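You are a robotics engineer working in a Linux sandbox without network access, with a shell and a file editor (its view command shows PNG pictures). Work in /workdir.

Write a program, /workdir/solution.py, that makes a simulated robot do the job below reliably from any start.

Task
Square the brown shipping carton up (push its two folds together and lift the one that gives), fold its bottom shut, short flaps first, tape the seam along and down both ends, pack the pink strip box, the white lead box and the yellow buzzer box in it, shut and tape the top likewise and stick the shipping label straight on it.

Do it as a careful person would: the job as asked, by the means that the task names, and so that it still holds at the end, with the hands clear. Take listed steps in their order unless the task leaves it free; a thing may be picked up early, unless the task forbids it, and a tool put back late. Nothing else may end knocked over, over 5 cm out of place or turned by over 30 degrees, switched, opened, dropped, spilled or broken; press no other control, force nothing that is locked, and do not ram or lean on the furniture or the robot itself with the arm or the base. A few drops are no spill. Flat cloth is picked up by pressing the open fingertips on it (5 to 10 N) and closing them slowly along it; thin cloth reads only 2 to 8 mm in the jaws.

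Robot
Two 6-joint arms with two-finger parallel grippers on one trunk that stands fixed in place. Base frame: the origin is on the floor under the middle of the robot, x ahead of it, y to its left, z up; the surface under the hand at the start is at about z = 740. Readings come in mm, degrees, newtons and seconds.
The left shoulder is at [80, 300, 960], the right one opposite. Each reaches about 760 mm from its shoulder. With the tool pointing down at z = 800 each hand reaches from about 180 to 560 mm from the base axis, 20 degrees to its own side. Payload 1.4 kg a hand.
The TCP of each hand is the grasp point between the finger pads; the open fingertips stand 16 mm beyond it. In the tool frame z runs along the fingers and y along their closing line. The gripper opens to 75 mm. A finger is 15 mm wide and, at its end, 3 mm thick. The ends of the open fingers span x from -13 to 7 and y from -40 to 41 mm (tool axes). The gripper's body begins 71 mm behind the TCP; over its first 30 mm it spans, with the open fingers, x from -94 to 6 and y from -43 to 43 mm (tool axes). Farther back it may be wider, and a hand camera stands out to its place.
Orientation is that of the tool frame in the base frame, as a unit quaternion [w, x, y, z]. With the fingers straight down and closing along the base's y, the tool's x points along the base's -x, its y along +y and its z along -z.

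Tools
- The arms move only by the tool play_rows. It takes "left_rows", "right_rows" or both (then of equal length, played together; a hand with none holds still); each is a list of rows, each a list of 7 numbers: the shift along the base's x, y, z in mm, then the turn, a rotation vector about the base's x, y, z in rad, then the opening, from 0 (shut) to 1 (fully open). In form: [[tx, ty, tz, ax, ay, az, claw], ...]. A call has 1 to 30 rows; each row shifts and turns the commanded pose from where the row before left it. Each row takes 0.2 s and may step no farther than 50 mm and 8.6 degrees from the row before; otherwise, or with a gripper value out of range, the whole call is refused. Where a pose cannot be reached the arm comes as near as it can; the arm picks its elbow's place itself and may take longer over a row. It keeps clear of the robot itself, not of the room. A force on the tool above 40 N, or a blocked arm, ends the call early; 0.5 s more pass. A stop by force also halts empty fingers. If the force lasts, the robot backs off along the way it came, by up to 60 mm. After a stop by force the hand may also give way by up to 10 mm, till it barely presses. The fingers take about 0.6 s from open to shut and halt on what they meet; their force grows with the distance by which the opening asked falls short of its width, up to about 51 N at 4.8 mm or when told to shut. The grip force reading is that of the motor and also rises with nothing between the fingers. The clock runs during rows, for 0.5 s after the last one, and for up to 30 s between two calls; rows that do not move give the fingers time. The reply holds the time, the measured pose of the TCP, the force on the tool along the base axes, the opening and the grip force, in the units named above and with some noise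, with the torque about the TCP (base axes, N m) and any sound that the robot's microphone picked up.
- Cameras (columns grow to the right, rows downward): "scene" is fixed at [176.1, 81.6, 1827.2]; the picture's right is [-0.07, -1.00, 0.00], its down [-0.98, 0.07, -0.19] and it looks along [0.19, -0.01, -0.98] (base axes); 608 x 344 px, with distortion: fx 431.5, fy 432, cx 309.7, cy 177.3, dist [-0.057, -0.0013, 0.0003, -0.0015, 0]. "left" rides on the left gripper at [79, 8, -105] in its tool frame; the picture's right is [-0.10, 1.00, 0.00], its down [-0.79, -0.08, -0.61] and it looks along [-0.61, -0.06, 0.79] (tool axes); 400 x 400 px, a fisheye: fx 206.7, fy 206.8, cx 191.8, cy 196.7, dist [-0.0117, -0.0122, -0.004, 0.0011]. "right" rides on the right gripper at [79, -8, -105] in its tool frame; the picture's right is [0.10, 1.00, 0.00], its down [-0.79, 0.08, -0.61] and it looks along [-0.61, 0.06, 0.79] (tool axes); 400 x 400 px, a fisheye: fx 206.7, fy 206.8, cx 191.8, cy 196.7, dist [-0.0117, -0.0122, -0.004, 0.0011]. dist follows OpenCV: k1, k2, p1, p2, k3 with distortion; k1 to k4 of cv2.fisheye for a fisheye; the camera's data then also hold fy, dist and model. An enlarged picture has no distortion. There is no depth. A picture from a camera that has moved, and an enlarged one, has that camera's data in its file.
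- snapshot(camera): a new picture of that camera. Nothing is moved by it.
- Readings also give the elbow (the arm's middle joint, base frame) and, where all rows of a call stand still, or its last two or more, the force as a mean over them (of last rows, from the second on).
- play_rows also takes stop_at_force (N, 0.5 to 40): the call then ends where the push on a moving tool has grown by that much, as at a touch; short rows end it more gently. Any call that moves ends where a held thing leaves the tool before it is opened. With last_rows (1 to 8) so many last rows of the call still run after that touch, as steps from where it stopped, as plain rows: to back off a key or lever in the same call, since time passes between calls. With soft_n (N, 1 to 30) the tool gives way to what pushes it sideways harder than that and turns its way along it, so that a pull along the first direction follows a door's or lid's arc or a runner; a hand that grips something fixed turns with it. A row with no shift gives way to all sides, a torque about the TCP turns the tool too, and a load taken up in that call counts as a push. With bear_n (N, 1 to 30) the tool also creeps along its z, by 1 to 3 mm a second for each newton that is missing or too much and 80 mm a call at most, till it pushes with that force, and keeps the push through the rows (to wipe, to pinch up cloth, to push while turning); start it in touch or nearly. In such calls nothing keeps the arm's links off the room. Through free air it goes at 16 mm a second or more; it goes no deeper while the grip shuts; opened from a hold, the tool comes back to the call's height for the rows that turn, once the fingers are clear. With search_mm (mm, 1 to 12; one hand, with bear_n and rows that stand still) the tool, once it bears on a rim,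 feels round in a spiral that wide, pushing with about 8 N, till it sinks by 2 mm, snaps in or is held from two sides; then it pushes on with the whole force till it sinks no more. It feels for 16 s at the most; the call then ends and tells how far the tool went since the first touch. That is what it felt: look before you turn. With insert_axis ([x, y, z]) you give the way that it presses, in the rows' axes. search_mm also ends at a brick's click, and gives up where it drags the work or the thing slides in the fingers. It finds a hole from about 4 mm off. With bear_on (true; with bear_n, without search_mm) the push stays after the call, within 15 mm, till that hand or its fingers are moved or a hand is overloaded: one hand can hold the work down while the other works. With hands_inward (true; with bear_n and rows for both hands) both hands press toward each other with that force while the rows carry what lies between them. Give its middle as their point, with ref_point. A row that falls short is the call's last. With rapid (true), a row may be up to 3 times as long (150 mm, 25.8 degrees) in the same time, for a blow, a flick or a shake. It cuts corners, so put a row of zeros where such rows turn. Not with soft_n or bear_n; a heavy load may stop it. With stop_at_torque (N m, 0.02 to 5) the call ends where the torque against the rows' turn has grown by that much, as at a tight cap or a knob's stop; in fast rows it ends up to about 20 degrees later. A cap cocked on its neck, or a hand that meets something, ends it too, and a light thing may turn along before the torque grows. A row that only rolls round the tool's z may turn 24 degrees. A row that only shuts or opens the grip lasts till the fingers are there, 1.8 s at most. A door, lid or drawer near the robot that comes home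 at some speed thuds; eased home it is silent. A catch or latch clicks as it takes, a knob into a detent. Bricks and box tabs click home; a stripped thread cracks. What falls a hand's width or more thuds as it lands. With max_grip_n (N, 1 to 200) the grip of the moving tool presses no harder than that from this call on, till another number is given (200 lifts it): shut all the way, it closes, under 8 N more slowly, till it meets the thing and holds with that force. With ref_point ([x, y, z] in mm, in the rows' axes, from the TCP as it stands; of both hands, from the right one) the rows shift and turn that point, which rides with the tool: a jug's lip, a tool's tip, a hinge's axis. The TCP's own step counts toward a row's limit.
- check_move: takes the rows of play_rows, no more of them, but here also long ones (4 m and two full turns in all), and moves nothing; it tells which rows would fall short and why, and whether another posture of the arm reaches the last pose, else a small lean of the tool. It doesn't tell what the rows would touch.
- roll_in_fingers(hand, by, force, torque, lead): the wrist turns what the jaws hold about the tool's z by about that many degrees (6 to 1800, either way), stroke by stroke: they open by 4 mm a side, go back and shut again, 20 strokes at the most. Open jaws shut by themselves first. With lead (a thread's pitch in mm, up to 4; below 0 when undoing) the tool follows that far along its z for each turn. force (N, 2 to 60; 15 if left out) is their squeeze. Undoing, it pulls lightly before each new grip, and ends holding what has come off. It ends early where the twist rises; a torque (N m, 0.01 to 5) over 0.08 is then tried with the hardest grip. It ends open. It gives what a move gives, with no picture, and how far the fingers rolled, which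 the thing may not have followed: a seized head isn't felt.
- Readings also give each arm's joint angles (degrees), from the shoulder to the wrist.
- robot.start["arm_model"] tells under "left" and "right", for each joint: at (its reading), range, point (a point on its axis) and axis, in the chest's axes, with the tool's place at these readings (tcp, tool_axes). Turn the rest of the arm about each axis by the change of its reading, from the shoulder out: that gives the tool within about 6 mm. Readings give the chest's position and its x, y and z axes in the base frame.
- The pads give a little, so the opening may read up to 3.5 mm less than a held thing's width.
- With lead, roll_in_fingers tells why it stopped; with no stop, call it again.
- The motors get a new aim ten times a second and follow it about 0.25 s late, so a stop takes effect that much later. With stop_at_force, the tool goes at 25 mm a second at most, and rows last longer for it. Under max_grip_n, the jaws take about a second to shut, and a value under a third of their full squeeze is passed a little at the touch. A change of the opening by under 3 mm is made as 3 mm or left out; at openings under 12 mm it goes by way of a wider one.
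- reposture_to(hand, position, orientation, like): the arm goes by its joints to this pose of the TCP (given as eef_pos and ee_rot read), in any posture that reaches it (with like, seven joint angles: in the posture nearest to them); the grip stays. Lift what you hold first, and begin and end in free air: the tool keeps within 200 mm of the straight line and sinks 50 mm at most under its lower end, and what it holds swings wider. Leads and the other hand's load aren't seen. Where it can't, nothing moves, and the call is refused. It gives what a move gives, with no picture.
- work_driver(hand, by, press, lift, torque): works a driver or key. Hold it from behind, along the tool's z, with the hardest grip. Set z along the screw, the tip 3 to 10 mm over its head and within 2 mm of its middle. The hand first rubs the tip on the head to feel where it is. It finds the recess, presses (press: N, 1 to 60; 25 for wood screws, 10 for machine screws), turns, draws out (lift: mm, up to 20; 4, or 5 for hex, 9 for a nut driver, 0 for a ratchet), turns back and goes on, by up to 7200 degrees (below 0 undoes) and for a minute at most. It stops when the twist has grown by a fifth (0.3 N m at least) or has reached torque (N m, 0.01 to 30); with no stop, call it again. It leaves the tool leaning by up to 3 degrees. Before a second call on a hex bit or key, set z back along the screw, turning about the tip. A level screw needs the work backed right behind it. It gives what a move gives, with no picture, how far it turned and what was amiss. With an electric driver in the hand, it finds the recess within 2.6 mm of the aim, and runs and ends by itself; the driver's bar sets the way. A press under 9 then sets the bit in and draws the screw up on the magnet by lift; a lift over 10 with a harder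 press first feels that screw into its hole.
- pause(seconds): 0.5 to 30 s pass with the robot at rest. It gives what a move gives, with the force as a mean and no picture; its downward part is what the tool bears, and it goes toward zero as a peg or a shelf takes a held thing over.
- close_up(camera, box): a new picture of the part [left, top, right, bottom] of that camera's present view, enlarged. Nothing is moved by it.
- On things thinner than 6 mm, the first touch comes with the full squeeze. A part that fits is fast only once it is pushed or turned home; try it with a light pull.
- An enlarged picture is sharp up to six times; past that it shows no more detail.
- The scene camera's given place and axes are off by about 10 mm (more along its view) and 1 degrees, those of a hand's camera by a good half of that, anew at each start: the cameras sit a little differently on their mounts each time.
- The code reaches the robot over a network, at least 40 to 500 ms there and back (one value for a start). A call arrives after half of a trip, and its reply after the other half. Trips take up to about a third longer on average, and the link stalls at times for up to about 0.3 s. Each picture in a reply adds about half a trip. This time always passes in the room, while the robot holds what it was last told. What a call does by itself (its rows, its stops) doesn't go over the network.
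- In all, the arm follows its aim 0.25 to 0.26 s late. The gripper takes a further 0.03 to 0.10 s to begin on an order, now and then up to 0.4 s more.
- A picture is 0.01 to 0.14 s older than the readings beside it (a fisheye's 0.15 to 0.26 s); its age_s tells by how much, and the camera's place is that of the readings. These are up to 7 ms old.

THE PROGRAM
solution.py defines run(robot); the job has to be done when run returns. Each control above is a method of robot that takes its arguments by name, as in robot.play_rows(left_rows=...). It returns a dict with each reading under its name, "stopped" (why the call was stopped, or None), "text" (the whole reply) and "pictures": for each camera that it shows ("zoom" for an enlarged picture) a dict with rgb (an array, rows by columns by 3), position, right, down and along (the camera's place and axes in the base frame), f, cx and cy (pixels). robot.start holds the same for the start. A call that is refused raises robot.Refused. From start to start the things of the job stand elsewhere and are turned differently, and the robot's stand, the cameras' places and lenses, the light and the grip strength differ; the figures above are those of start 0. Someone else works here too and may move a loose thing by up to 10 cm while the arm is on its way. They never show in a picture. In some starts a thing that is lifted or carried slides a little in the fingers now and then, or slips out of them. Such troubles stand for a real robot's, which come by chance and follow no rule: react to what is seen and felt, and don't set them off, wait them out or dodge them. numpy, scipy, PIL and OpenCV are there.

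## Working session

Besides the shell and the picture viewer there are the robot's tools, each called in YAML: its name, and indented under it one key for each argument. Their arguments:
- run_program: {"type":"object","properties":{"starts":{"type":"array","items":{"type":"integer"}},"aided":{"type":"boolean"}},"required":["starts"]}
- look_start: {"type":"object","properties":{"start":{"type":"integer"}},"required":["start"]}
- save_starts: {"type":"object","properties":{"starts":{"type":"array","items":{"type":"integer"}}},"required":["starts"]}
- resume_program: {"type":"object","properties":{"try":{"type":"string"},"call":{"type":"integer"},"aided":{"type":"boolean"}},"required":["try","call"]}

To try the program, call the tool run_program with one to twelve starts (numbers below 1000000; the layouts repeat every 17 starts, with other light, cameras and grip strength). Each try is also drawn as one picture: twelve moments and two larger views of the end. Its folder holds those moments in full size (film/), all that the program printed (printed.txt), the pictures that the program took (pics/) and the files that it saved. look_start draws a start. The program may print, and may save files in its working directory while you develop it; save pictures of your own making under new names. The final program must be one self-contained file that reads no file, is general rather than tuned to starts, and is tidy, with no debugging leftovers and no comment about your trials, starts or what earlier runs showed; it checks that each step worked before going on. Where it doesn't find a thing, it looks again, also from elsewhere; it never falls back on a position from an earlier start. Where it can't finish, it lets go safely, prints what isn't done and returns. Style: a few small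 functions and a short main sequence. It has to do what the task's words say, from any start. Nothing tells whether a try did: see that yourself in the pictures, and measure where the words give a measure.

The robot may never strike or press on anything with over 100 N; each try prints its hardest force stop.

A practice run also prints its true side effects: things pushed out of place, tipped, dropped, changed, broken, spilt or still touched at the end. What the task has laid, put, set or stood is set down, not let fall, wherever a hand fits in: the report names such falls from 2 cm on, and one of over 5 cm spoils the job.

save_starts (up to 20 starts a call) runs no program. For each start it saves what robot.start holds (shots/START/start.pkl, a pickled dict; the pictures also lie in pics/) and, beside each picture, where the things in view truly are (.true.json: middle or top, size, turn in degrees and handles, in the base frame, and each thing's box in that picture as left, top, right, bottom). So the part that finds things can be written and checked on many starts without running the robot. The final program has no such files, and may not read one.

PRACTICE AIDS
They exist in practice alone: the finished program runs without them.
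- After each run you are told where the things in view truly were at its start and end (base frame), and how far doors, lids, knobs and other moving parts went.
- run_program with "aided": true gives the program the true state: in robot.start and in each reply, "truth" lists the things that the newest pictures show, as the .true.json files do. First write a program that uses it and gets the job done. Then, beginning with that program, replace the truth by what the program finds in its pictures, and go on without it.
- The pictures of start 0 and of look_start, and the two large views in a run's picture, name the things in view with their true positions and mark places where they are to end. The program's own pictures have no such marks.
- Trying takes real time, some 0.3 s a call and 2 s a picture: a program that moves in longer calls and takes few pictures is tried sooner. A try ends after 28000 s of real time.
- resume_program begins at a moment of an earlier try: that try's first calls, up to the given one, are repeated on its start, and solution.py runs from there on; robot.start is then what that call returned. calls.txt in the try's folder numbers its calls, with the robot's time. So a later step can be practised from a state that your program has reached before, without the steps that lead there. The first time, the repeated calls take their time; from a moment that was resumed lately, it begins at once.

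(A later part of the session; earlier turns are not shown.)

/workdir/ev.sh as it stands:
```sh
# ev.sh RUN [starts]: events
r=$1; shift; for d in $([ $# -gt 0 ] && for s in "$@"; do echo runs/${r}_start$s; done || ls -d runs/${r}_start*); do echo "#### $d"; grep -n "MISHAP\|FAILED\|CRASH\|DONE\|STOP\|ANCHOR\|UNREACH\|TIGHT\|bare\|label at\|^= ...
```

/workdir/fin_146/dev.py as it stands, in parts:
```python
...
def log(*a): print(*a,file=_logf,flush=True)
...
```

run_program:
  starts: [3019,2005,2006,2007,2008,2010,147,143]
  aided: true

```text
start 3019: the program ran to its end; ended at 451 s after 352 calls; force stops 0; side effects: none; picture: runs/148_start3019/film.png
truly, at the start (base frame, mm): brown shipping carton middle [445.0, 8.0, 742.0], turned -76.0 degrees; pink strip box middle [524.0, 225.0, 758.0], turned -31.0 degrees; brown shipping carton inside top [401.0, -2.0, 818.0], turned -76.0 degrees; white lead box middle [431.0, 377.0, 759.0], turned -73.0 degrees; yellow buzzer box middle [580.0, 341.0, 757.0], turned -178.0 degrees; shipping label middle [695.0, -282.0, 815.0], turned -94.0 degrees; brown shipping carton left bottom flap middle [354.0, 23.0, 748.0], turned to 0.0 degrees (shut 90.0, open 0.0); brown shipping carton front bottom flap middle [358.0, -12.0, 742.0], turned to 0.0 degrees (shut 90.0, open 0.0); brown shipping carton back bottom flap middle [394.0, -158.0, 751.0], turned to 0.0 degrees (shut 90.0, open 0.0); brown shipping carton left wall middle [436.0, 43.0, 748.0], turned to 2.0 degrees (shut 90.0, open 0.0); brown shipping carton right bottom flap middle [406.0, -191.0, 744.0], turned to -0.0 degrees (shut 90.0, open 0.0); brown shipping carton back wall middle [480.0, -137.0, 751.0], turned to 178.0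 degrees (shut 90.0, open 0.0); brown shipping carton right wall middle [488.0, -172.0, 744.0], turned to 2.0 degrees (shut 90.0, open 0.0); brown shipping carton left top flap middle [519.0, 63.0, 748.0], turned to 0.0 degrees (shut 90.0, open 0.0); brown shipping carton front top flap middle [531.0, 29.0, 742.0], turned to 0.0 degrees (shut 90.0, open 0.0); brown shipping carton back top flap middle [566.0, -116.0, 751.0], turned to 0.0 degrees (shut 90.0, open 0.0)
truly, at the end (base frame, mm): brown shipping carton middle [349.0, -69.0, 866.0], turned -90.0 degrees; pink strip box middle [503.0, 442.0, 758.0], turned -62.0 degrees; brown shipping carton inside top [426.0, -69.0, 911.0], turned -90.0 degrees; white lead box middle [431.0, 377.0, 759.0], turned -73.0 degrees; yellow buzzer box middle [580.0, 341.0, 757.0], turned -178.0 degrees; shipping label middle [695.0, -282.0, 815.0], turned -94.0 degrees; brown shipping carton front bottom flap middle [375.0, -69.0, 945.0], turned to 42.4 degrees (shut 90.0, open 0.0); brown shipping carton left wall middle [427.0, 40.0, 866.0], turned to 88.2 degrees (shut 90.0, open 0.0); brown shipping carton back bottom flap middle [474.0, -74.0, 942.0], turned to 49.0 degrees (shut 90.0, open 0.0); brown shipping carton left bottom flap middle [425.0, 2.0, 915.0], turned to 88.1 degrees (shut 90.0, open 0.0); brown shipping carton right bottom flap middle [427.0, -145.0, 914.0], turned to 88.3 degrees (shut 90.0, open 0.0); brown shipping carton right wall middle [426.0, -184.0, 866.0], turned to 88.2 degrees (shut 90.0, open 0.0); brown shipping carton left top flap middle [427.0, 40.0, 782.0], turned to -0.0 degrees (shut 90.0, open 0.0); brown shipping carton back wall middle [503.0, -74.0, 866.0], turned to 91.8 degrees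 (shut 90.0, open 0.0); brown shipping carton right top flap middle [426.0, -184.0, 782.0], turned to -0.0 degrees (shut 90.0, open 0.0); brown shipping carton front top flap middle [349.0, -69.0, 778.0], turned to -0.0 degrees (shut 90.0, open 0.0)
truly, parts that move: brown shipping carton left bottom flap turns from 90 (shut) to 0 (open) degrees: 0 at the start, 0 to 113 on the way, 88.1 at the end; brown shipping carton front bottom flap turns from 90 (shut) to 0 (open) degrees: 0 at the start, -7.8 to 83.4 on the way, 42.4 at the end; brown shipping carton back bottom flap turns from 90 (shut) to 0 (open) degrees: 0 at the start, -6.9 to 90.3 on the way, 49 at the end; brown shipping carton left wall turns from 90 (shut) to 0 (open) degrees: 2 at the start, 2 to 113.4 on the way, 88.2 at the end; brown shipping carton right bottom flap turns from 90 (shut) to 0 (open) degrees: -0 at the start, -0 to 113.8 on the way, 88.3 at the end; brown shipping carton back wall turns from 90 (shut) to 0 (open) degrees: 178 at the start, 66.6 to 178 on the way, 91.8 at the end; brown shipping carton right wall turns from 90 (shut) to 0 (open) degrees: 2 at the start, 2 to 113.4 on the way, 88.2 at the end; brown shipping carton left top flap turns from 90 (shut) to 0 (open) degrees: 0 at the start, 0 to 0 on the way, -0 at the end

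start 2005: the program ran to its end; ended at 549 s after 428 calls; force stops 0; side effects: none; picture: runs/148_start2005/film.png
truly, at the start (base frame, mm): pink strip box middle [240.0, 113.0, 758.0], turned -9.0 degrees; brown shipping carton inside top [403.0, -188.0, 818.0], turned -177.0 degrees; white lead box middle [399.0, 237.0, 759.0], turned 1.0 degrees; yellow buzzer box middle [512.0, 153.0, 757.0], turned 44.0 degrees; shipping label middle [455.0, -450.0, 815.0], turned -90.0 degrees; brown shipping carton front top flap middle [409.0, -322.0, 742.0], turned to 0.0 degrees (shut 90.0, open 0.0); brown shipping carton back top flap middle [259.0, -329.0, 751.0], turned to 0.0 degrees (shut 90.0, open 0.0); brown shipping carton left top flap middle [444.0, -316.0, 748.0], turned to 0.0 degrees (shut 90.0, open 0.0); brown shipping carton back wall middle [255.0, -240.0, 751.0], turned to 178.0 degrees (shut 90.0, open 0.0); brown shipping carton left wall middle [440.0, -231.0, 748.0], turned to 2.0 degrees (shut 90.0, open 0.0); brown shipping carton back bottom flap middle [251.0, -151.0, 751.0], turned to 0.0 degrees (shut 90.0, open 0.0); label feeder middle [481.0, -450.0, 777.0], turned -90.0 degrees; brown shipping carton front bottom flap middle [401.0, -144.0, 742.0], turned to 0.0 degrees (shut 90.0, open 0.0); brown shipping carton left bottom flap middle [436.0, -147.0, 748.0], turned to 0.0 degrees (shut 90.0, open 0.0); red tape gun middle [344.0, -576.0, 769.0], turned 10.0 degrees; leaflet middle [669.0, -130.0, 873.0], turned -90.0 degrees
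truly, at the end (base frame, mm): brown shipping carton middle [344.0, -80.0, 866.0], turned -91.0 degrees; pink strip box middle [275.0, 362.0, 758.0], turned -64.0 degrees; brown shipping carton inside top [421.0, -81.0, 911.0], turned -91.0 degrees; white lead box middle [400.0, 368.0, 759.0], turned -3.0 degrees; yellow buzzer box middle [521.0, 363.0, 757.0], turned -3.0 degrees; shipping label middle [455.0, -450.0, 815.0], turned -90.0 degrees; brown shipping carton front bottom flap middle [371.0, -81.0, 944.0], turned to 46.1 degrees (shut 90.0, open 0.0); brown shipping carton back bottom flap middle [468.0, -87.0, 942.0], turned to 50.0 degrees (shut 90.0, open 0.0); brown shipping carton left wall middle [422.0, 28.0, 866.0], turned to 88.1 degrees (shut 90.0, open 0.0); brown shipping carton right bottom flap middle [421.0, -157.0, 914.0], turned to 88.4 degrees (shut 90.0, open 0.0); brown shipping carton left bottom flap middle [420.0, -10.0, 914.0], turned to 88.3 degrees (shut 90.0, open 0.0); brown shipping carton right wall middle [419.0, -196.0, 866.0], turned to 88.1 degrees (shut 90.0, open 0.0); brown shipping carton back wall middle [497.0, -87.0, 866.0], turned to 91.9 degrees (shut 90.0, open 0.0); brown shipping carton left top flap middle [422.0, 28.0, 782.0], turned to -0.0 degrees (shut 90.0, open 0.0); brown shipping carton right top flap middle [419.0, -196.0, 782.0], turned to -0.0 degrees (shut 90.0, open 0.0); brown shipping carton front top flap middle [343.0, -80.0, 778.0], turned to -0.8 degrees (shut 90.0, open 0.0)
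truly, parts that move: brown shipping carton front top flap turns from 90 (shut) to 0 (open) degrees: 0 at the start, -6.1 to 1.9 on the way, -0.8 at the end; brown shipping carton back top flap turns from 90 (shut) to 0 (open) degrees: 0 at the start, -1.8 to 6.1 on the way, 1.3 at the end; brown shipping carton left top flap turns from 90 (shut) to 0 (open) degrees: 0 at the start, -0.1 to 0 on the way, -0 at the end; brown shipping carton back wall turns from 90 (shut) to 0 (open) degrees: 178 at the start, 61.7 to 178 on the way, 91.9 at the end; brown shipping carton left wall turns from 90 (shut) to 0 (open) degrees: 2 at the start, 2 to 118.3 on the way, 88.1 at the end; brown shipping carton back bottom flap turns from 90 (shut) to 0 (open) degrees: 0 at the start, -6.8 to 90.3 on the way, 50 at the end; brown shipping carton front bottom flap turns from 90 (shut) to 0 (open) degrees: 0 at the start, -1.7 to 89 on the way, 46.1 at the end; brown shipping carton left bottom flap turns from 90 (shut) to 0 (open) degrees: 0 at the start, 0 to 113.8 on the way, 88.3 at the end

start 2006: the program ran to its end; ended at 443 s after 374 calls; force stops 0; side effects: none; picture: runs/148_start2006/film.png
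truly, at the start (base frame, mm): brown shipping carton middle [392.0, 86.0, 742.0], turned -87.0 degrees; pink strip box middle [420.0, 270.0, 758.0], turned 171.0 degrees; brown shipping carton inside top [348.0, 84.0, 818.0], turned -87.0 degrees; white lead box middle [317.0, 406.0, 759.0], turned -175.0 degrees; yellow buzzer box middle [477.0, 471.0, 757.0], turned 65.0 degrees; shipping label middle [613.0, -229.0, 815.0], turned -101.0 degrees; brown shipping carton back bottom flap middle [311.0, -68.0, 751.0], turned to 0.0 degrees (shut 90.0, open 0.0); brown shipping carton back wall middle [400.0, -64.0, 751.0], turned to 178.0 degrees (shut 90.0, open 0.0); brown shipping carton front bottom flap middle [303.0, 81.0, 742.0], turned to 0.0 degrees (shut 90.0, open 0.0); brown shipping carton left bottom flap middle [306.0, 117.0, 748.0], turned to 0.0 degrees (shut 90.0, open 0.0); brown shipping carton left wall middle [390.0, 121.0, 748.0], turned to 2.0 degrees (shut 90.0, open 0.0); brown shipping carton left top flap middle [475.0, 126.0, 748.0], turned to 0.0 degrees (shut 90.0, open 0.0); brown shipping carton back top flap middle [489.0, -59.0, 751.0], turned to 0.0 degrees (shut 90.0, open 0.0); brown shipping carton front top flap middle [481.0, 91.0, 742.0], turned to 0.0 degrees (shut 90.0, open 0.0); leaflet middle [710.0, 144.0, 873.0], turned -80.0 degrees
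truly, at the end (base frame, mm): brown shipping carton middle [318.0, -36.0, 866.0], turned -86.0 degrees; pink strip box middle [420.0, 355.0, 758.0], turned -157.0 degrees; brown shipping carton inside top [395.0, -31.0, 911.0], turned -86.0 degrees; white lead box middle [317.0, 406.0, 759.0], turned -175.0 degrees; yellow buzzer box middle [477.0, 471.0, 757.0], turned 65.0 degrees; shipping label middle [613.0, -229.0, 815.0], turned -101.0 degrees; brown shipping carton front bottom flap middle [344.0, -34.0, 945.0], turned to 43.1 degrees (shut 90.0, open 0.0); brown shipping carton left wall middle [388.0, 78.0, 866.0], turned to 88.3 degrees (shut 90.0, open 0.0); brown shipping carton back bottom flap middle [443.0, -33.0, 942.0], turned to 49.8 degrees (shut 90.0, open 0.0); brown shipping carton right bottom flap middle [400.0, -107.0, 914.0], turned to 88.3 degrees (shut 90.0, open 0.0); brown shipping carton left bottom flap middle [389.0, 40.0, 915.0], turned to 88.0 degrees (shut 90.0, open 0.0); brown shipping carton right wall middle [402.0, -145.0, 866.0], turned to 88.3 degrees (shut 90.0, open 0.0); brown shipping carton left top flap middle [388.0, 78.0, 782.0], turned to 0.0 degrees (shut 90.0, open 0.0); brown shipping carton back wall middle [472.0, -31.0, 866.0], turned to 91.7 degrees (shut 90.0, open 0.0); brown shipping carton right top flap middle [402.0, -145.0, 782.0], turned to -0.0 degrees (shut 90.0, open 0.0); brown shipping carton front top flap middle [318.0, -36.0, 778.0], turned to 0.4 degrees (shut 90.0, open 0.0)
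truly, parts that move: brown shipping carton back bottom flap turns from 90 (shut) to 0 (open) degrees: 0 at the start, -7.2 to 90.3 on the way, 49.8 at the end; brown shipping carton back wall turns from 90 (shut) to 0 (open) degrees: 178 at the start, 57.8 to 178 on the way, 91.7 at the end; brown shipping carton front bottom flap turns from 90 (shut) to 0 (open) degrees: 0 at the start, -1.4 to 82.8 on the way, 43.1 at the end; brown shipping carton left bottom flap turns from 90 (shut) to 0 (open) degrees: 0 at the start, 0 to 121.9 on the way, 88 at the end; brown shipping carton left wall turns from 90 (shut) to 0 (open) degrees: 2 at the start, 2 to 122.2 on the way, 88.3 at the end; brown shipping carton left top flap turns from 90 (shut) to 0 (open) degrees: 0 at the start, 0 to 0 on the way, 0 at the end; brown shipping carton back top flap turns from 90 (shut) to 0 (open) degrees: 0 at the start, -1.5 to 0.5 on the way, 0.4 at the end; brown shipping carton front top flap turns from 90 (shut) to 0 (open) degrees: 0 at the start, -0.1 to 2 on the way, 0.4 at the end

start 2007: the program ran to its end; ended at 510 s after 350 calls; force stops 0; side effects: none; picture: runs/148_start2007/film.png
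truly, at the start (base frame, mm): pink strip box middle [407.0, 228.0, 758.0], turned -69.0 degrees; brown shipping carton inside top [370.0, 24.0, 818.0], turned -85.0 degrees; white lead box middle [398.0, 392.0, 759.0], turned -108.0 degrees; yellow buzzer box middle [522.0, 283.0, 757.0], turned -89.0 degrees; shipping label middle [536.0, -283.0, 815.0], turned -85.0 degrees; brown shipping carton left bottom flap middle [327.0, 56.0, 748.0], turned to 0.0 degrees (shut 90.0, open 0.0); brown shipping carton left wall middle [412.0, 63.0, 748.0], turned to 2.0 degrees (shut 90.0, open 0.0); brown shipping carton back bottom flap middle [338.0, -129.0, 751.0], turned to 0.0 degrees (shut 90.0, open 0.0); brown shipping carton front bottom flap middle [326.0, 21.0, 742.0], turned to 0.0 degrees (shut 90.0, open 0.0); brown shipping carton left top flap middle [496.0, 69.0, 748.0], turned to 0.0 degrees (shut 90.0, open 0.0); brown shipping carton back wall middle [426.0, -122.0, 751.0], turned to 178.0 degrees (shut 90.0, open 0.0); brown shipping carton front top flap middle [503.0, 35.0, 742.0], turned to 0.0 degrees (shut 90.0, open 0.0); brown shipping carton back top flap middle [515.0, -115.0, 751.0], turned to 0.0 degrees (shut 90.0, open 0.0); label feeder middle [562.0, -281.0, 777.0], turned -85.0 degrees
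truly, at the end (base frame, mm): brown shipping carton middle [338.0, -58.0, 866.0], turned -88.0 degrees; pink strip box middle [349.0, 492.0, 758.0], turned 1.0 degrees; brown shipping carton inside top [415.0, -55.0, 911.0], turned -88.0 degrees; white lead box middle [398.0, 392.0, 759.0], turned -108.0 degrees; yellow buzzer box middle [499.0, 371.0, 757.0], turned 1.0 degrees; shipping label middle [536.0, -283.0, 815.0], turned -85.0 degrees; brown shipping carton front bottom flap middle [363.0, -57.0, 946.0], turned to 40.4 degrees (shut 90.0, open 0.0); brown shipping carton back bottom flap middle [463.0, -59.0, 942.0], turned to 49.7 degrees (shut 90.0, open 0.0); brown shipping carton left wall middle [411.0, 54.0, 866.0], turned to 88.0 degrees (shut 90.0, open 0.0); brown shipping carton left bottom flap middle [411.0, 16.0, 914.0], turned to 88.1 degrees (shut 90.0, open 0.0); brown shipping carton right bottom flap middle [419.0, -132.0, 914.0], turned to 88.5 degrees (shut 90.0, open 0.0); brown shipping carton right wall middle [419.0, -170.0, 866.0], turned to 88.0 degrees (shut 90.0, open 0.0); brown shipping carton back wall middle [492.0, -58.0, 866.0], turned to 92.0 degrees (shut 90.0, open 0.0); brown shipping carton left top flap middle [411.0, 54.0, 782.0], turned to -0.0 degrees (shut 90.0, open 0.0); brown shipping carton right top flap middle [419.0, -170.0, 782.0], turned to -0.0 degrees (shut 90.0, open 0.0); brown shipping carton front top flap middle [338.0, -58.0, 778.0], turned to -0.0 degrees (shut 90.0, open 0.0)
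truly, parts that move: brown shipping carton left bottom flap turns from 90 (shut) to 0 (open) degrees: 0 at the start, 0 to 118.9 on the way, 88.1 at the end; brown shipping carton left wall turns from 90 (shut) to 0 (open) degrees: 2 at the start, 2 to 118.7 on the way, 88 at the end; brown shipping carton back bottom flap turns from 90 (shut) to 0 (open) degrees: 0 at the start, -7 to 90.3 on the way, 49.7 at the end; brown shipping carton front bottom flap turns from 90 (shut) to 0 (open) degrees: 0 at the start, -1.3 to 78.3 on the way, 40.4 at the end; brown shipping carton left top flap turns from 90 (shut) to 0 (open) degrees: 0 at the start, 0 to 0 on the way, -0 at the end; brown shipping carton back wall turns from 90 (shut) to 0 (open) degrees: 178 at the start, 61.3 to 178 on the way, 92 at the end; brown shipping carton front top flap turns from 90 (shut) to 0 (open) degrees: 0 at the start, -0.2 to 2 on the way, -0 at the end; brown shipping carton back top flap turns from 90 (shut) to 0 (open) degrees: 0 at the start, -2.9 to 1 on the way, 1 at the end

start 2008: the program ran to its end; ended at 555 s after 405 calls; force stops 0; side effects: none; picture: runs/148_start2008/film.png
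truly, at the start (base frame, mm): pink strip box middle [428.0, 278.0, 758.0], turned 28.0 degrees; brown shipping carton inside top [414.0, -21.0, 818.0], turned -72.0 degrees; white lead box middle [602.0, 291.0, 759.0], turned 30.0 degrees; yellow buzzer box middle [696.0, 48.0, 757.0], turned 9.0 degrees; shipping label middle [652.0, -299.0, 815.0], turned -115.0 degrees; brown shipping carton back bottom flap middle [418.0, -178.0, 751.0], turned to 0.0 degrees (shut 90.0, open 0.0); brown shipping carton front bottom flap middle [372.0, -35.0, 742.0], turned to 0.0 degrees (shut 90.0, open 0.0); brown shipping carton back wall middle [502.0, -150.0, 751.0], turned to 178.0 degrees (shut 90.0, open 0.0); brown shipping carton left bottom flap middle [365.0, 0.0, 748.0], turned to 0.0 degrees (shut 90.0, open 0.0); brown shipping carton left wall middle [446.0, 26.0, 748.0], turned to 2.0 degrees (shut 90.0, open 0.0); brown shipping carton back top flap middle [587.0, -123.0, 751.0], turned to 0.0 degrees (shut 90.0, open 0.0); brown shipping carton front top flap middle [541.0, 19.0, 742.0], turned to 0.0 degrees (shut 90.0, open 0.0); brown shipping carton left top flap middle [527.0, 52.0, 748.0], turned to 0.0 degrees (shut 90.0, open 0.0); label feeder middle [675.0, -310.0, 777.0], turned -115.0 degrees
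truly, at the end (base frame, mm): brown shipping carton middle [353.0, -70.0, 866.0], turned -90.0 degrees; pink strip box middle [426.0, 388.0, 758.0], turned -2.0 degrees; brown shipping carton inside top [430.0, -71.0, 911.0], turned -90.0 degrees; white lead box middle [586.0, 351.0, 759.0], turned -62.0 degrees; yellow buzzer box middle [517.0, 308.0, 757.0], turned 18.0 degrees; shipping label middle [652.0, -299.0, 815.0], turned -115.0 degrees; brown shipping carton front bottom flap middle [380.0, -70.0, 944.0], turned to 44.7 degrees (shut 90.0, open 0.0); brown shipping carton left wall middle [431.0, 39.0, 866.0], turned to 88.4 degrees (shut 90.0, open 0.0); brown shipping carton back bottom flap middle [477.0, -75.0, 942.0], turned to 49.4 degrees (shut 90.0, open 0.0); brown shipping carton left bottom flap middle [429.0, 1.0, 915.0], turned to 87.9 degrees (shut 90.0, open 0.0); brown shipping carton right bottom flap middle [430.0, -146.0, 914.0], turned to 88.2 degrees (shut 90.0, open 0.0); brown shipping carton right wall middle [429.0, -185.0, 866.0], turned to 88.4 degrees (shut 90.0, open 0.0); brown shipping carton left top flap middle [431.0, 39.0, 782.0], turned to -0.0 degrees (shut 90.0, open 0.0); brown shipping carton back wall middle [506.0, -75.0, 866.0], turned to 91.6 degrees (shut 90.0, open 0.0); brown shipping carton right top flap middle [429.0, -185.0, 782.0], turned to -0.6 degrees (shut 90.0, open 0.0); brown shipping carton front top flap middle [352.0, -70.0, 778.0], turned to -0.8 degrees (shut 90.0, open 0.0)
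truly, parts that move: brown shipping carton back bottom flap turns from 90 (shut) to 0 (open) degrees: 0 at the start, -7.2 to 90.3 on the way, 49.4 at the end; brown shipping carton front bottom flap turns from 90 (shut) to 0 (open) degrees: 0 at the start, -2.5 to 85.4 on the way, 44.7 at the end; brown shipping carton back wall turns from 90 (shut) to 0 (open) degrees: 178 at the start, 62 to 178 on the way, 91.6 at the end; brown shipping carton left bottom flap turns from 90 (shut) to 0 (open) degrees: 0 at the start, 0 to 114.8 on the way, 87.9 at the end; brown shipping carton left wall turns from 90 (shut) to 0 (open) degrees: 2 at the start, 2 to 118 on the way, 88.4 at the end; brown shipping carton back top flap turns from 90 (shut) to 0 (open) degrees: 0 at the start, -1.9 to 1.7 on the way, 1.3 at the end; brown shipping carton front top flap turns from 90 (shut) to 0 (open) degrees: 0 at the start, -2.4 to 0.6 on the way, -0.8 at the end; brown shipping carton left top flap turns from 90 (shut) to 0 (open) degrees: 0 at the start, -3.3 to 0.8 on the way, -0 at the end

start 2010: the program ran to its end; ended at 539 s after 404 calls; force stops 0; side effects: none; picture: runs/148_start2010/film.png
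truly, at the start (base frame, mm): brown shipping carton middle [352.0, -39.0, 742.0], turned -93.0 degrees; pink strip box middle [332.0, 260.0, 758.0], turned -99.0 degrees; brown shipping carton inside top [307.0, -36.0, 818.0], turned -93.0 degrees; white lead box middle [472.0, 308.0, 759.0], turned -8.0 degrees; yellow buzzer box middle [512.0, 147.0, 757.0], turned 146.0 degrees; shipping label middle [500.0, -328.0, 815.0], turned -99.0 degrees; brown shipping carton left wall middle [354.0, -4.0, 748.0], turned to 2.0 degrees (shut 90.0, open 0.0); brown shipping carton front bottom flap middle [263.0, -34.0, 742.0], turned to 0.0 degrees (shut 90.0, open 0.0); brown shipping carton back wall middle [343.0, -189.0, 751.0], turned to 178.0 degrees (shut 90.0, open 0.0); brown shipping carton left bottom flap middle [269.0, 1.0, 748.0], turned to 0.0 degrees (shut 90.0, open 0.0); brown shipping carton back bottom flap middle [254.0, -184.0, 751.0], turned to 0.0 degrees (shut 90.0, open 0.0); brown shipping carton front top flap middle [440.0, -44.0, 742.0], turned to 0.0 degrees (shut 90.0, open 0.0); brown shipping carton left top flap middle [438.0, -9.0, 748.0], turned to 0.0 degrees (shut 90.0, open 0.0); brown shipping carton back top flap middle [432.0, -194.0, 751.0], turned to 0.0 degrees (shut 90.0, open 0.0); label feeder middle [525.0, -332.0, 777.0], turned -99.0 degrees
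truly, at the end (base frame, mm): brown shipping carton middle [338.0, -60.0, 866.0], turned -87.0 degrees; pink strip box middle [322.0, 403.0, 758.0], turned 2.0 degrees; brown shipping carton inside top [415.0, -57.0, 911.0], turned -87.0 degrees; white lead box middle [467.0, 407.0, 759.0], turned 121.0 degrees; yellow buzzer box middle [388.0, 315.0, 757.0], turned -179.0 degrees; shipping label middle [500.0, -328.0, 815.0], turned -99.0 degrees; brown shipping carton front bottom flap middle [364.0, -59.0, 945.0], turned to 42.5 degrees (shut 90.0, open 0.0); brown shipping carton back bottom flap middle [463.0, -59.0, 942.0], turned to 49.9 degrees (shut 90.0, open 0.0); brown shipping carton left wall middle [410.0, 53.0, 866.0], turned to 88.2 degrees (shut 90.0, open 0.0); brown shipping carton right bottom flap middle [420.0, -132.0, 914.0], turned to 88.3 degrees (shut 90.0, open 0.0); brown shipping carton left bottom flap middle [411.0, 15.0, 915.0], turned to 88.0 degrees (shut 90.0, open 0.0); brown shipping carton right wall middle [420.0, -171.0, 866.0], turned to 88.2 degrees (shut 90.0, open 0.0); brown shipping carton back wall middle [492.0, -58.0, 866.0], turned to 91.8 degrees (shut 90.0, open 0.0); brown shipping carton left top flap middle [410.0, 53.0, 782.0], turned to 0.0 degrees (shut 90.0, open 0.0); brown shipping carton right top flap middle [420.0, -171.0, 782.0], turned to -0.0 degrees (shut 90.0, open 0.0); brown shipping carton front top flap middle [338.0, -60.0, 778.0], turned to -0.8 degrees (shut 90.0, open 0.0)
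truly, parts that move: brown shipping carton left wall turns from 90 (shut) to 0 (open) degrees: 2 at the start, 2 to 117.1 on the way, 88.2 at the end; brown shipping carton front bottom flap turns from 90 (shut) to 0 (open) degrees: 0 at the start, -1.2 to 81.9 on the way, 42.5 at the end; brown shipping carton back wall turns from 90 (shut) to 0 (open) degrees: 178 at the start, 62.9 to 178 on the way, 91.8 at the end; brown shipping carton left bottom flap turns from 90 (shut) to 0 (open) degrees: 0 at the start, 0 to 117.3 on the way, 88 at the end; brown shipping carton back bottom flap turns from 90 (shut) to 0 (open) degrees: 0 at the start, -7.1 to 90.3 on the way, 49.9 at the end; brown shipping carton front top flap turns from 90 (shut) to 0 (open) degrees: 0 at the start, -1.1 to 1.8 on the way, -0.8 at the end; brown shipping carton left top flap turns from 90 (shut) to 0 (open) degrees: 0 at the start, 0 to 0 on the way, 0 at the end; brown shipping carton back top flap turns from 90 (shut) to 0 (open) degrees: 0 at the start, -1.2 to 1.3 on the way, 1 at the end

start 147: the program ran to its end; ended at 465 s after 374 calls; force stops 0; side effects: none; picture: runs/148_start147/film.png
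truly, at the start (base frame, mm): brown shipping carton middle [370.0, -5.0, 742.0], turned -90.0 degrees; pink strip box middle [435.0, 272.0, 758.0], turned 74.0 degrees; brown shipping carton inside top [325.0, -5.0, 818.0], turned -90.0 degrees; white lead box middle [253.0, 295.0, 759.0], turned 25.0 degrees; yellow buzzer box middle [550.0, 146.0, 757.0], turned 58.0 degrees; shipping label middle [505.0, -350.0, 815.0], turned -90.0 degrees; brown shipping carton back bottom flap middle [281.0, -155.0, 751.0], turned to 0.0 degrees (shut 90.0, open 0.0); brown shipping carton back wall middle [370.0, -155.0, 751.0], turned to 178.0 degrees (shut 90.0, open 0.0); brown shipping carton left wall middle [370.0, 30.0, 748.0], turned to 2.0 degrees (shut 90.0, open 0.0); brown shipping carton left bottom flap middle [285.0, 30.0, 748.0], turned to 0.0 degrees (shut 90.0, open 0.0); brown shipping carton front bottom flap middle [281.0, -5.0, 742.0], turned to 0.0 degrees (shut 90.0, open 0.0); brown shipping carton back top flap middle [459.0, -155.0, 751.0], turned to 0.0 degrees (shut 90.0, open 0.0); brown shipping carton left top flap middle [455.0, 30.0, 748.0], turned to 0.0 degrees (shut 90.0, open 0.0); brown shipping carton front top flap middle [459.0, -5.0, 742.0], turned to 0.0 degrees (shut 90.0, open 0.0); label feeder middle [531.0, -350.0, 777.0], turned -90.0 degrees; red tape gun middle [394.0, -476.0, 769.0], turned 10.0 degrees
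truly, at the end (base frame, mm): brown shipping carton middle [352.0, -74.0, 866.0], turned -88.0 degrees; pink strip box middle [435.0, 395.0, 758.0], turned 179.0 degrees; brown shipping carton inside top [429.0, -72.0, 911.0], turned -88.0 degrees; white lead box middle [249.0, 397.0, 759.0], turned -1.0 degrees; yellow buzzer box middle [557.0, 394.0, 757.0], turned 79.0 degrees; shipping label middle [505.0, -350.0, 815.0], turned -90.0 degrees; brown shipping carton front bottom flap middle [379.0, -73.0, 945.0], turned to 43.4 degrees (shut 90.0, open 0.0); brown shipping carton back bottom flap middle [477.0, -74.0, 942.0], turned to 49.4 degrees (shut 90.0, open 0.0); brown shipping carton left wall middle [426.0, 38.0, 866.0], turned to 88.4 degrees (shut 90.0, open 0.0); brown shipping carton right bottom flap middle [432.0, -147.0, 914.0], turned to 88.1 degrees (shut 90.0, open 0.0); brown shipping carton left bottom flap middle [426.0, 0.0, 915.0], turned to 87.9 degrees (shut 90.0, open 0.0); brown shipping carton right wall middle [432.0, -185.0, 866.0], turned to 88.4 degrees (shut 90.0, open 0.0); brown shipping carton back wall middle [506.0, -74.0, 866.0], turned to 91.6 degrees (shut 90.0, open 0.0); brown shipping carton left top flap middle [426.0, 38.0, 782.0], turned to -0.1 degrees (shut 90.0, open 0.0); brown shipping carton right top flap middle [432.0, -185.0, 782.0], turned to -0.0 degrees (shut 90.0, open 0.0); brown shipping carton front top flap middle [352.0, -74.0, 778.0], turned to -0.8 degrees (shut 90.0, open 0.0)
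truly, parts that move: brown shipping carton back bottom flap turns from 90 (shut) to 0 (open) degrees: 0 at the start, -7 to 90.3 on the way, 49.4 at the end; brown shipping carton back wall turns from 90 (shut) to 0 (open) degrees: 178 at the start, 59 to 178 on the way, 91.6 at the end; brown shipping carton left wall turns from 90 (shut) to 0 (open) degrees: 2 at the start, 2 to 121 on the way, 88.4 at the end; brown shipping carton left bottom flap turns from 90 (shut) to 0 (open) degrees: 0 at the start, 0 to 118.3 on the way, 87.9 at the end; brown shipping carton front bottom flap turns from 90 (shut) to 0 (open) degrees: 0 at the start, -1 to 85.1 on the way, 43.4 at the end; brown shipping carton back top flap turns from 90 (shut) to 0 (open) degrees: 0 at the start, -1.2 to 2 on the way, 1.3 at the end; brown shipping carton left top flap turns from 90 (shut) to 0 (open) degrees: 0 at the start, -0.1 to 0 on the way, -0.1 at the end; brown shipping carton front top flap turns from 90 (shut) to 0 (open) degrees: 0 at the start, -1.2 to 1.7 on the way, -0.8 at the end

start 143: the program ran to its end; ended at 705 s after 594 calls; force stops 0; side effects: none; picture: runs/148_start143/film.png
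truly, at the start (base frame, mm): pink strip box middle [428.0, 331.0, 758.0], turned -49.0 degrees; brown shipping carton inside top [259.0, 68.0, 818.0], turned -70.0 degrees; white lead box middle [260.0, 283.0, 759.0], turned -154.0 degrees; yellow buzzer box middle [570.0, -63.0, 757.0], turned -151.0 degrees; shipping label middle [524.0, -335.0, 815.0], turned -85.0 degrees; brown shipping carton left top flap middle [368.0, 146.0, 748.0], turned to 0.0 degrees (shut 90.0, open 0.0); brown shipping carton left wall middle [288.0, 116.0, 748.0], turned to 2.0 degrees (shut 90.0, open 0.0); brown shipping carton front top flap middle [384.0, 114.0, 742.0], turned to 0.0 degrees (shut 90.0, open 0.0); red tape gun middle [381.0, -492.0, 769.0], turned 3.0 degrees; brown shipping carton left bottom flap middle [209.0, 87.0, 748.0], turned to 0.0 degrees (shut 90.0, open 0.0); brown shipping carton front bottom flap middle [217.0, 53.0, 742.0], turned to 0.0 degrees (shut 90.0, open 0.0); brown shipping carton back top flap middle [436.0, -26.0, 751.0], turned to 0.0 degrees (shut 90.0, open 0.0); brown shipping carton back wall middle [353.0, -57.0, 751.0], turned to 178.0 degrees (shut 90.0, open 0.0); label feeder middle [550.0, -333.0, 777.0], turned -85.0 degrees; brown shipping carton back bottom flap middle [269.0, -88.0, 751.0], turned to 0.0 degrees (shut 90.0, open 0.0); brown shipping carton right bottom flap middle [285.0, -119.0, 744.0], turned to -0.0 degrees (shut 90.0, open 0.0)
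truly, at the end (base frame, mm): brown shipping carton middle [337.0, -46.0, 866.0], turned -88.0 degrees; pink strip box middle [423.0, 399.0, 758.0], turned 0.0 degrees; brown shipping carton inside top [413.0, -44.0, 911.0], turned -88.0 degrees; white lead box middle [260.0, 397.0, 759.0], turned 180.0 degrees; yellow buzzer box middle [565.0, 400.0, 757.0], turned 161.0 degrees; shipping label middle [524.0, -335.0, 815.0], turned -85.0 degrees; brown shipping carton right bottom flap middle [419.0, -131.0, 936.0], turned to 53.1 degrees (shut 90.0, open 0.0); brown shipping carton right wall middle [417.0, -162.0, 866.0], turned to 85.1 degrees (shut 90.0, open 0.0); brown shipping carton front bottom flap middle [336.0, -46.0, 955.0], turned to -1.5 degrees (shut 90.0, open 0.0); red tape gun middle [381.0, -492.0, 769.0], turned 3.0 degrees; brown shipping carton right top flap middle [417.0, -162.0, 782.0], turned to -0.0 degrees (shut 90.0, open 0.0); brown shipping carton left bottom flap middle [408.0, 34.0, 940.0], turned to 45.9 degrees (shut 90.0, open 0.0); brown shipping carton left wall middle [410.0, 62.0, 866.0], turned to 85.1 degrees (shut 90.0, open 0.0); brown shipping carton back bottom flap middle [495.0, -53.0, 955.0], turned to -6.7 degrees (shut 90.0, open 0.0); label feeder middle [550.0, -333.0, 777.0], turned -85.0 degrees; brown shipping carton back wall middle [490.0, -54.0, 866.0], turned to 94.9 degrees (shut 90.0, open 0.0)
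truly, parts that move: brown shipping carton left top flap turns from 90 (shut) to 0 (open) degrees: 0 at the start, 0 to 0 on the way, -0 at the end; brown shipping carton left wall turns from 90 (shut) to 0 (open) degrees: 2 at the start, 2 to 117.1 on the way, 85.1 at the end; brown shipping carton front top flap turns from 90 (shut) to 0 (open) degrees: 0 at the start, -4.1 to 2.2 on the way, -1 at the end; brown shipping carton left bottom flap turns from 90 (shut) to 0 (open) degrees: 0 at the start, 0 to 89.4 on the way, 45.9 at the end; brown shipping carton front bottom flap turns from 90 (shut) to 0 (open) degrees: 0 at the start, -4.5 to 0.1 on the way, -1.5 at the end; brown shipping carton back top flap turns from 90 (shut) to 0 (open) degrees: 0 at the start, -3.3 to 5.1 on the way, 1.4 at the end; brown shipping carton back wall turns from 90 (shut) to 0 (open) degrees: 178 at the start, 62.9 to 178 on the way, 94.9 at the end; brown shipping carton back bottom flap turns from 90 (shut) to 0 (open) degrees: 0 at the start, -14.3 to 0.4 on the way, -6.7 at the end
```

```bash
cd /workdir && cat > ws.sh <<'E'
for d in runs/$1_start*; do echo -n "${d#runs/}: "; sed -n '/^== 2/,/^== 3/p' $d/log.txt | awk '/^   #.* w=/{for(i=1;i<=NF;i++){if($i~/^w=/)w=$i; if($i~/^l=/)l=$i; if($i~/^r=/)r=$i}; printf "%s%s ", substr(w,3), (substr(l,3)+0>8)?"(" l " " r ")":""} /short t.* l at/{printf "| "} /short t.* r at/{printf "R| "}' | cut -c1-260; done
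E
bash ws.sh 148; bash ev.sh 148 | cut -c1-150
```

```text
148_start143: 48 48 82 71 92 84 84 | 86(l=50 r=0) 86(l=50 r=0) 86(l=50 r=-2) R| 86(l=50 r=58) 
148_start147: 47 46 93 93 | 87(l=59 r=0) 87(l=59 r=0) 87(l=59 r=2) R| 88(l=59 r=65) 
148_start2005: 52 50 88 87 | 86(l=56 r=0) 86(l=56 r=0) 86(l=56 r=2) R| 88(l=56 r=65) 
148_start2006: 50 47 95 93 | 87(l=61 r=0) 87(l=61 r=0) 88(l=61 r=1) R| 87(l=61 r=65) 
148_start2007: 47 47 92 95 | 90(l=62 r=0) 90(l=62 r=0) 87(l=62 r=2) R| 88(l=62 r=90) 
148_start2008: 48 47 86 83 | 84(l=44 r=0) 84(l=44 r=0) 85(l=44 r=0) 83(l=42 r=0) | 86(l=62 r=0) 86(l=62 r=0) 87(l=62 r=0) R| 87(l=62 r=59) 
148_start2010: 51 50 90 92 | 87(l=60 r=0) 87(l=60 r=0) 87(l=60 r=-1) R| 88(l=60 r=67) 
148_start3019: 51 48 85 87 81 | 87(l=38 r=0) 85(l=38 r=0) | 90(l=61 r=0) 90(l=61 r=0) 86(l=61 r=-10) R| 84(l=61 r=71) 
#### runs/148_start143
[1] 19:STOP row 3 (left hand): the held thing left the tool [] []
[1] 20:STOP  [] ['left']
[1] 21:MISHAP something slipped out of the fingers call 102 
[3] 120:MISHAP the short flaps do not go down call 427 
[3] 179:FAILED the short flaps do not go down call 594
#### runs/148_start147
[3] 102:DONE t465
#### runs/148_start2005
[3] 116:DONE t549
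#### runs/148_start2006
[1] 42:STOP  [('left', '1', '4.0')] []
[1] 95:ANCHOR left False [ 0.  -0.5  0.2  2.1  0.   0.7] time: 258.6
[3] 147:DONE t443
#### runs/148_start2007
[3] 100:DONE t509
#### runs/148_start2008
[3] 115:DONE t554
#### runs/148_start2010
[3] 112:DONE t538
#### runs/148_start3019
[3] 98:DONE t451
```

```bash
cd /workdir; sed -n '/^== 2/,$p' runs/148_start143/log.txt | cut -c1-220 | head -150
```

```text
== 2 fold_bottom_short_flaps call 307 t369
   #24 t377 slr [394.    9.1 918. ] yaw 0.6 tip 0 w=48 n=0 f=0 l=0 r=0 fit 0.47 | off [ 1.6 -1.2] 0.2  tip 0
   flap t383 r at [450.8 -95.  971.9] err [-1.8 -1.3 -2. ] 0.6deg F [6.6 0.3 1.4] w 2.5
   #25 t388 slr [392.7   9.8 918. ] yaw 0.7 tip 0 w=48 n=0 f=0 l=0 r=0 fit 0.42 | off [-0.2 -1.6] 0.9  tip 0
site (-10, 0, 0) worth 10
   #26 t400 slr [374.9 -31.3 918. ] yaw 0.8 tip 0 w=82 n=0 f=0 l=0 r=0 fit 0.41 | off [-0.1 -1.1] 1.0  tip 0
site (-10, 0, 0) worth 10
   #27 t405 slr [376.8   6.3 918. ] yaw 0.6 tip 0 w=71 n=0 f=0 l=0 r=0 fit 0.38 | off [-0.2 -0.9] 0.7  tip 0
   #28 t411 slr [382.   30.5 918. ] yaw 0.8 tip 0 w=92 n=0 f=0 l=0 r=0 fit 0.40 | off [-0.3 -1. ] 1.0  tip 0
   #29 t417 slr [389.1  47.  918. ] yaw -0.2 tip 0 w=84 n=0 f=0 l=1 r=0 fit 0.41 | off [-0.1 -1.5] 0.7  tip 0
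   #30 t420 slr [389.3  47.9 918. ] yaw -0.3 tip 0 w=84 n=0 f=0 l=1 r=0 fit 0.42 | off [ 0.3 -1. ] 0.5  tip 1
    short by -1
   short t431 l at [430.4 105.7 932.8] err [41.2 -6.9 32. ] 11.9deg F [ 2.9  0.9 14.2] w 0.0
   #31 t436 slr [369.   48.9 918. ] yaw 1.4 tip 0 w=86 n=0 f=0 l=50 r=0 fit 0.39 | off [ 0.5 -0.8] 0.3  tip 0
   #32 t442 slr [370.1  48.8 918. ] yaw 0.8 tip 0 w=86 n=0 f=-2 l=50 r=0 fit 0.37 | off [ 0.5 -1.1] 0.1  tip 0
   flap t448 l at [447.  154.3 974.7] err [-0.6  0.4 -0.2] 0.2deg F [-2.2 -1.   0.7] w 2.7
   #33 t456 slr [370.7  49.1 918. ] yaw 0.6 tip 0 w=86 n=0 f=-2 l=50 r=-2 fit 0.42 | off [ 0.7 -0.5] -0.7  tip 0
    short by -3
   short t467 r at [388.  -25.6 922.6] err [16.8  3.5 21.8] 6.2deg F [0.8 0.6 4.8] w 0.0
   #34 t472 slr [368.5  51.3 918. ] yaw 1.2 tip 0 w=86 n=0 f=-2 l=50 r=58 fit 0.47 | off [ 0.8 -0.6] -0.5 l+4 tip 0
== 3 fold_long_flaps call 401 t472
site (0, 0, 0) worth 10
   #35 t478 slr [410.6 -51.3 918. ] yaw 0.5 tip 0 w=86 n=0 f=-2 l=50 r=58 fit 0.46 | off [ 0.9 -0.7] -0.0 l+4 r+5 tip 1
   #36 t486 slr [411.4 -52.3 918. ] yaw 0.6 tip 0 w=86 n=0 f=-2 l=50 r=58 fit 0.45 | off [ 1.3 -1.2] 0.0 l+4 r+5 tip 1
   bridge t492 r at [367.6  12.4 985.8] err [-2.6 12.5 52.7] 7.8deg F [-3.3 -0.2 20.2] w 0.0
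   bridge t499 r at [366.2  12.  987.4] err [-4.  12.1 54.3] 9.9deg F [-2.5 -0.8 20.4] w 0.0
   bridge t506 r at [367.   12.4 987.5] err [-3.2 12.5 54.4] 10.2deg F [-3.7 -0.4 22.8] w 0.0
MISHAP the short flaps do not go down call 427 
   #37 t523 sr [421.4 -54.9 918. ] yaw 0.6 tip 0 w=86 n=-2 f=-4 l=42 r=53 fit 0.48 | off [ 0.4 -0.4] -1.5  tip 0
    gun score 1.95
   #38 t523 gun [ 383. -496.] 4 err [ 2.3 -2.5] 0.6 ['s', 'r']
    label score 2.49
   #39 t523 label [ 521. -335.] 6 err [-2.   0.1] 0.4 ['s', 'r']
    yellow score 3.95 2.44 0.98
   #40 t523 yellow [557. 397.] 161 err [-2.  -2.7] -0.4 ['s', 'l']
    pink score 4.51 1.66 -0.38
   #41 t523 pink [417. 398.] 0 err [-0.5 -0.2] -0.2 ['s', 'l']
    white score 3.60 1.10 -0.27
   #42 t523 white [255. 396.] 3 err [0.8 0.8] 2.2 ['s', 'l']
   #43 t534 slr [419.5 -55.1 918. ] yaw 1.0 tip 0 w=86 n=-2 f=-5 l=42 r=53 fit 0.39 | off [-1.5 -0.6] -1.1  tip 0
   flap t540 l at [496.7  49.5 976.1] err [ 0.  -0.8  1.2] 0.1deg F [ 1.8 -0.2  0.2] w 2.7
site (0, 0, 0) worth 10
   #44 t546 slr [421.3 -56.  918. ] yaw 1.4 tip 0 w=86 n=-2 f=-5 l=42 r=53 fit 0.50 | off [ 0.  -1.5] -0.3  tip 0
   bridge t552 r at [377.1  11.6 985.4] err [-2.2 15.9 52.3] 8.1deg F [-1.4  1.9 20.1] w 0.0
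   bridge t557 r at [375.4  11.9 985.3] err [-4.  16.2 52.2] 8.7deg F [-2.9  2.4 21.9] w 0.0
   bridge t563 r at [373.9  11.7 985. ] err [-5.4 16.1 51.9] 9.3deg F [-2.6  1.8 21.4] w 0.0
MISHAP the short flaps do not go down call 474 
   #45 t580 sr [431.9 -55.4 918. ] yaw 1.3 tip 0 w=86 n=-1 f=-3 l=46 r=53 fit 0.47 | off [ 0.5 -0.6] -2.0  tip 0
    gun score 1.96
   #46 t580 gun [ 383. -496.] 4 err [ 2.5 -2.6] 0.4 ['s', 'r']
    label score 2.41
   #47 t580 label [ 520. -335.] 5 err [-2.3  0.3] 0.0 ['s', 'r']
    yellow score 3.98 2.40 1.00
   #48 t580 yellow [557. 397.] 161 err [-2.2 -2.9] -0.3 ['s', 'l']
    pink score 4.52 1.60 -0.36
   #49 t580 pink [416. 397.] 1 err [-0.6 -0.6] 0.8 ['s', 'l']
    white score 3.57 1.17 -0.25
   #50 t580 white [255. 396.] 3 err [0.4 0.9] 2.2 ['s', 'l']
   #51 t592 slr [429.9 -55.6 918. ] yaw 2.0 tip 0 w=86 n=-1 f=-5 l=46 r=53 fit 0.40 | off [-1.5 -0.9] -1.2  tip 0
   flap t596 l at [505.9  51.3 974.2] err [ 0.8  0.1 -0.7] 0.8deg F [ 4.7  0.2 -0.3] w 2.7
site (0, 0, 0) worth 10
   #52 t604 slr [432.2 -56.4 918. ] yaw 2.7 tip 0 w=86 n=-1 f=-5 l=46 r=53 fit 0.51 | off [-0.7 -1.5] -0.5  tip 0
   bridge t611 r at [385.4   9.3 985.6] err [-3.8 15.1 52.5] 7.9deg F [-1.4  3.1 19.3] w 0.0
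   bridge t618 r at [383.7   9.2 985.7] err [-5.5 14.9 52.6] 9.7deg F [-3.3  1.4 18.9] w 0.0
   bridge t625 r at [384.    9.5 987.2] err [-5.2 15.2 54.1] 9.9deg F [-3.4  0.6 23.6] w 0.0
MISHAP the short flaps do not go down call 527 
   #53 t641 sr [441.1 -56.9 918. ] yaw 1.9 tip 0 w=86 n=-1 f=-4 l=45 r=53 fit 0.46 | off [ 0.2 -0.8] -1.7  tip 0
    gun score 1.96
   #54 t641 gun [ 383. -496.] 4 err [ 2.1 -2.9] 0.4 ['s', 'r']
    label score 2.44
   #55 t641 label [ 520. -335.] 5 err [-2.3  0.3] -0.0 ['s', 'r']
    yellow score 3.96 2.40 0.93
   #56 t641 yellow [557. 397.] 161 err [-1.7 -2.6] -0.1 ['s', 'l']
    pink score 4.45 1.60 -0.36
   #57 t641 pink [417. 398.] 1 err [-0.5 -0.4] 0.4 ['s', 'l']
    white score 3.58 1.18 -0.26
   #58 t641 white [255. 396.] 3 err [0.7 0.8] 2.5 ['s', 'l']
   #59 t654 slr [439.2 -57.  918. ] yaw 2.5 tip 0 w=86 n=-1 f=-6 l=45 r=53 fit 0.41 | off [-1.8 -0.8] -1.1  tip 0
   flap t658 l at [515.4  50.6 977. ] err [1.9 0.2 2.1] 0.8deg F [3.6 0.5 0.7] w 2.7
site (0, 0, 0) worth 10
   #60 t663 slr [405.6 -49.4 918. ] yaw -0.2 tip 0 w=86 n=-1 f=-6 l=45 r=53 fit 0.46 | off [ 2.2 -0.5] -0.4 f-4 tip 1
   #61 t671 slr [401.8 -50.2 918. ] yaw 0.2 tip 0 w=86 n=-1 f=-6 l=45 r=53 fit 0.49 | off [ 1.4 -2. ] -0.1  tip 1
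   bridge t676 r at [357.   16.4 985.6] err [-4.  14.1 52.5] 7.9deg F [-2.7  1.5 21.6] w 0.0
   bridge t684 r at [357.1  17.4 986.4] err [-3.9 15.2 53.3] 9.4deg F [-1.3  2.1 22.9] w 0.0
   bridge t690 r at [356.7  16.6 985.9] err [-4.3 14.3 52.8] 10.1deg F [-3.6  0.4 23. ] w 0.0
MISHAP the short flaps do not go down call 586 
FAILED the short flaps do not go down call 594
```

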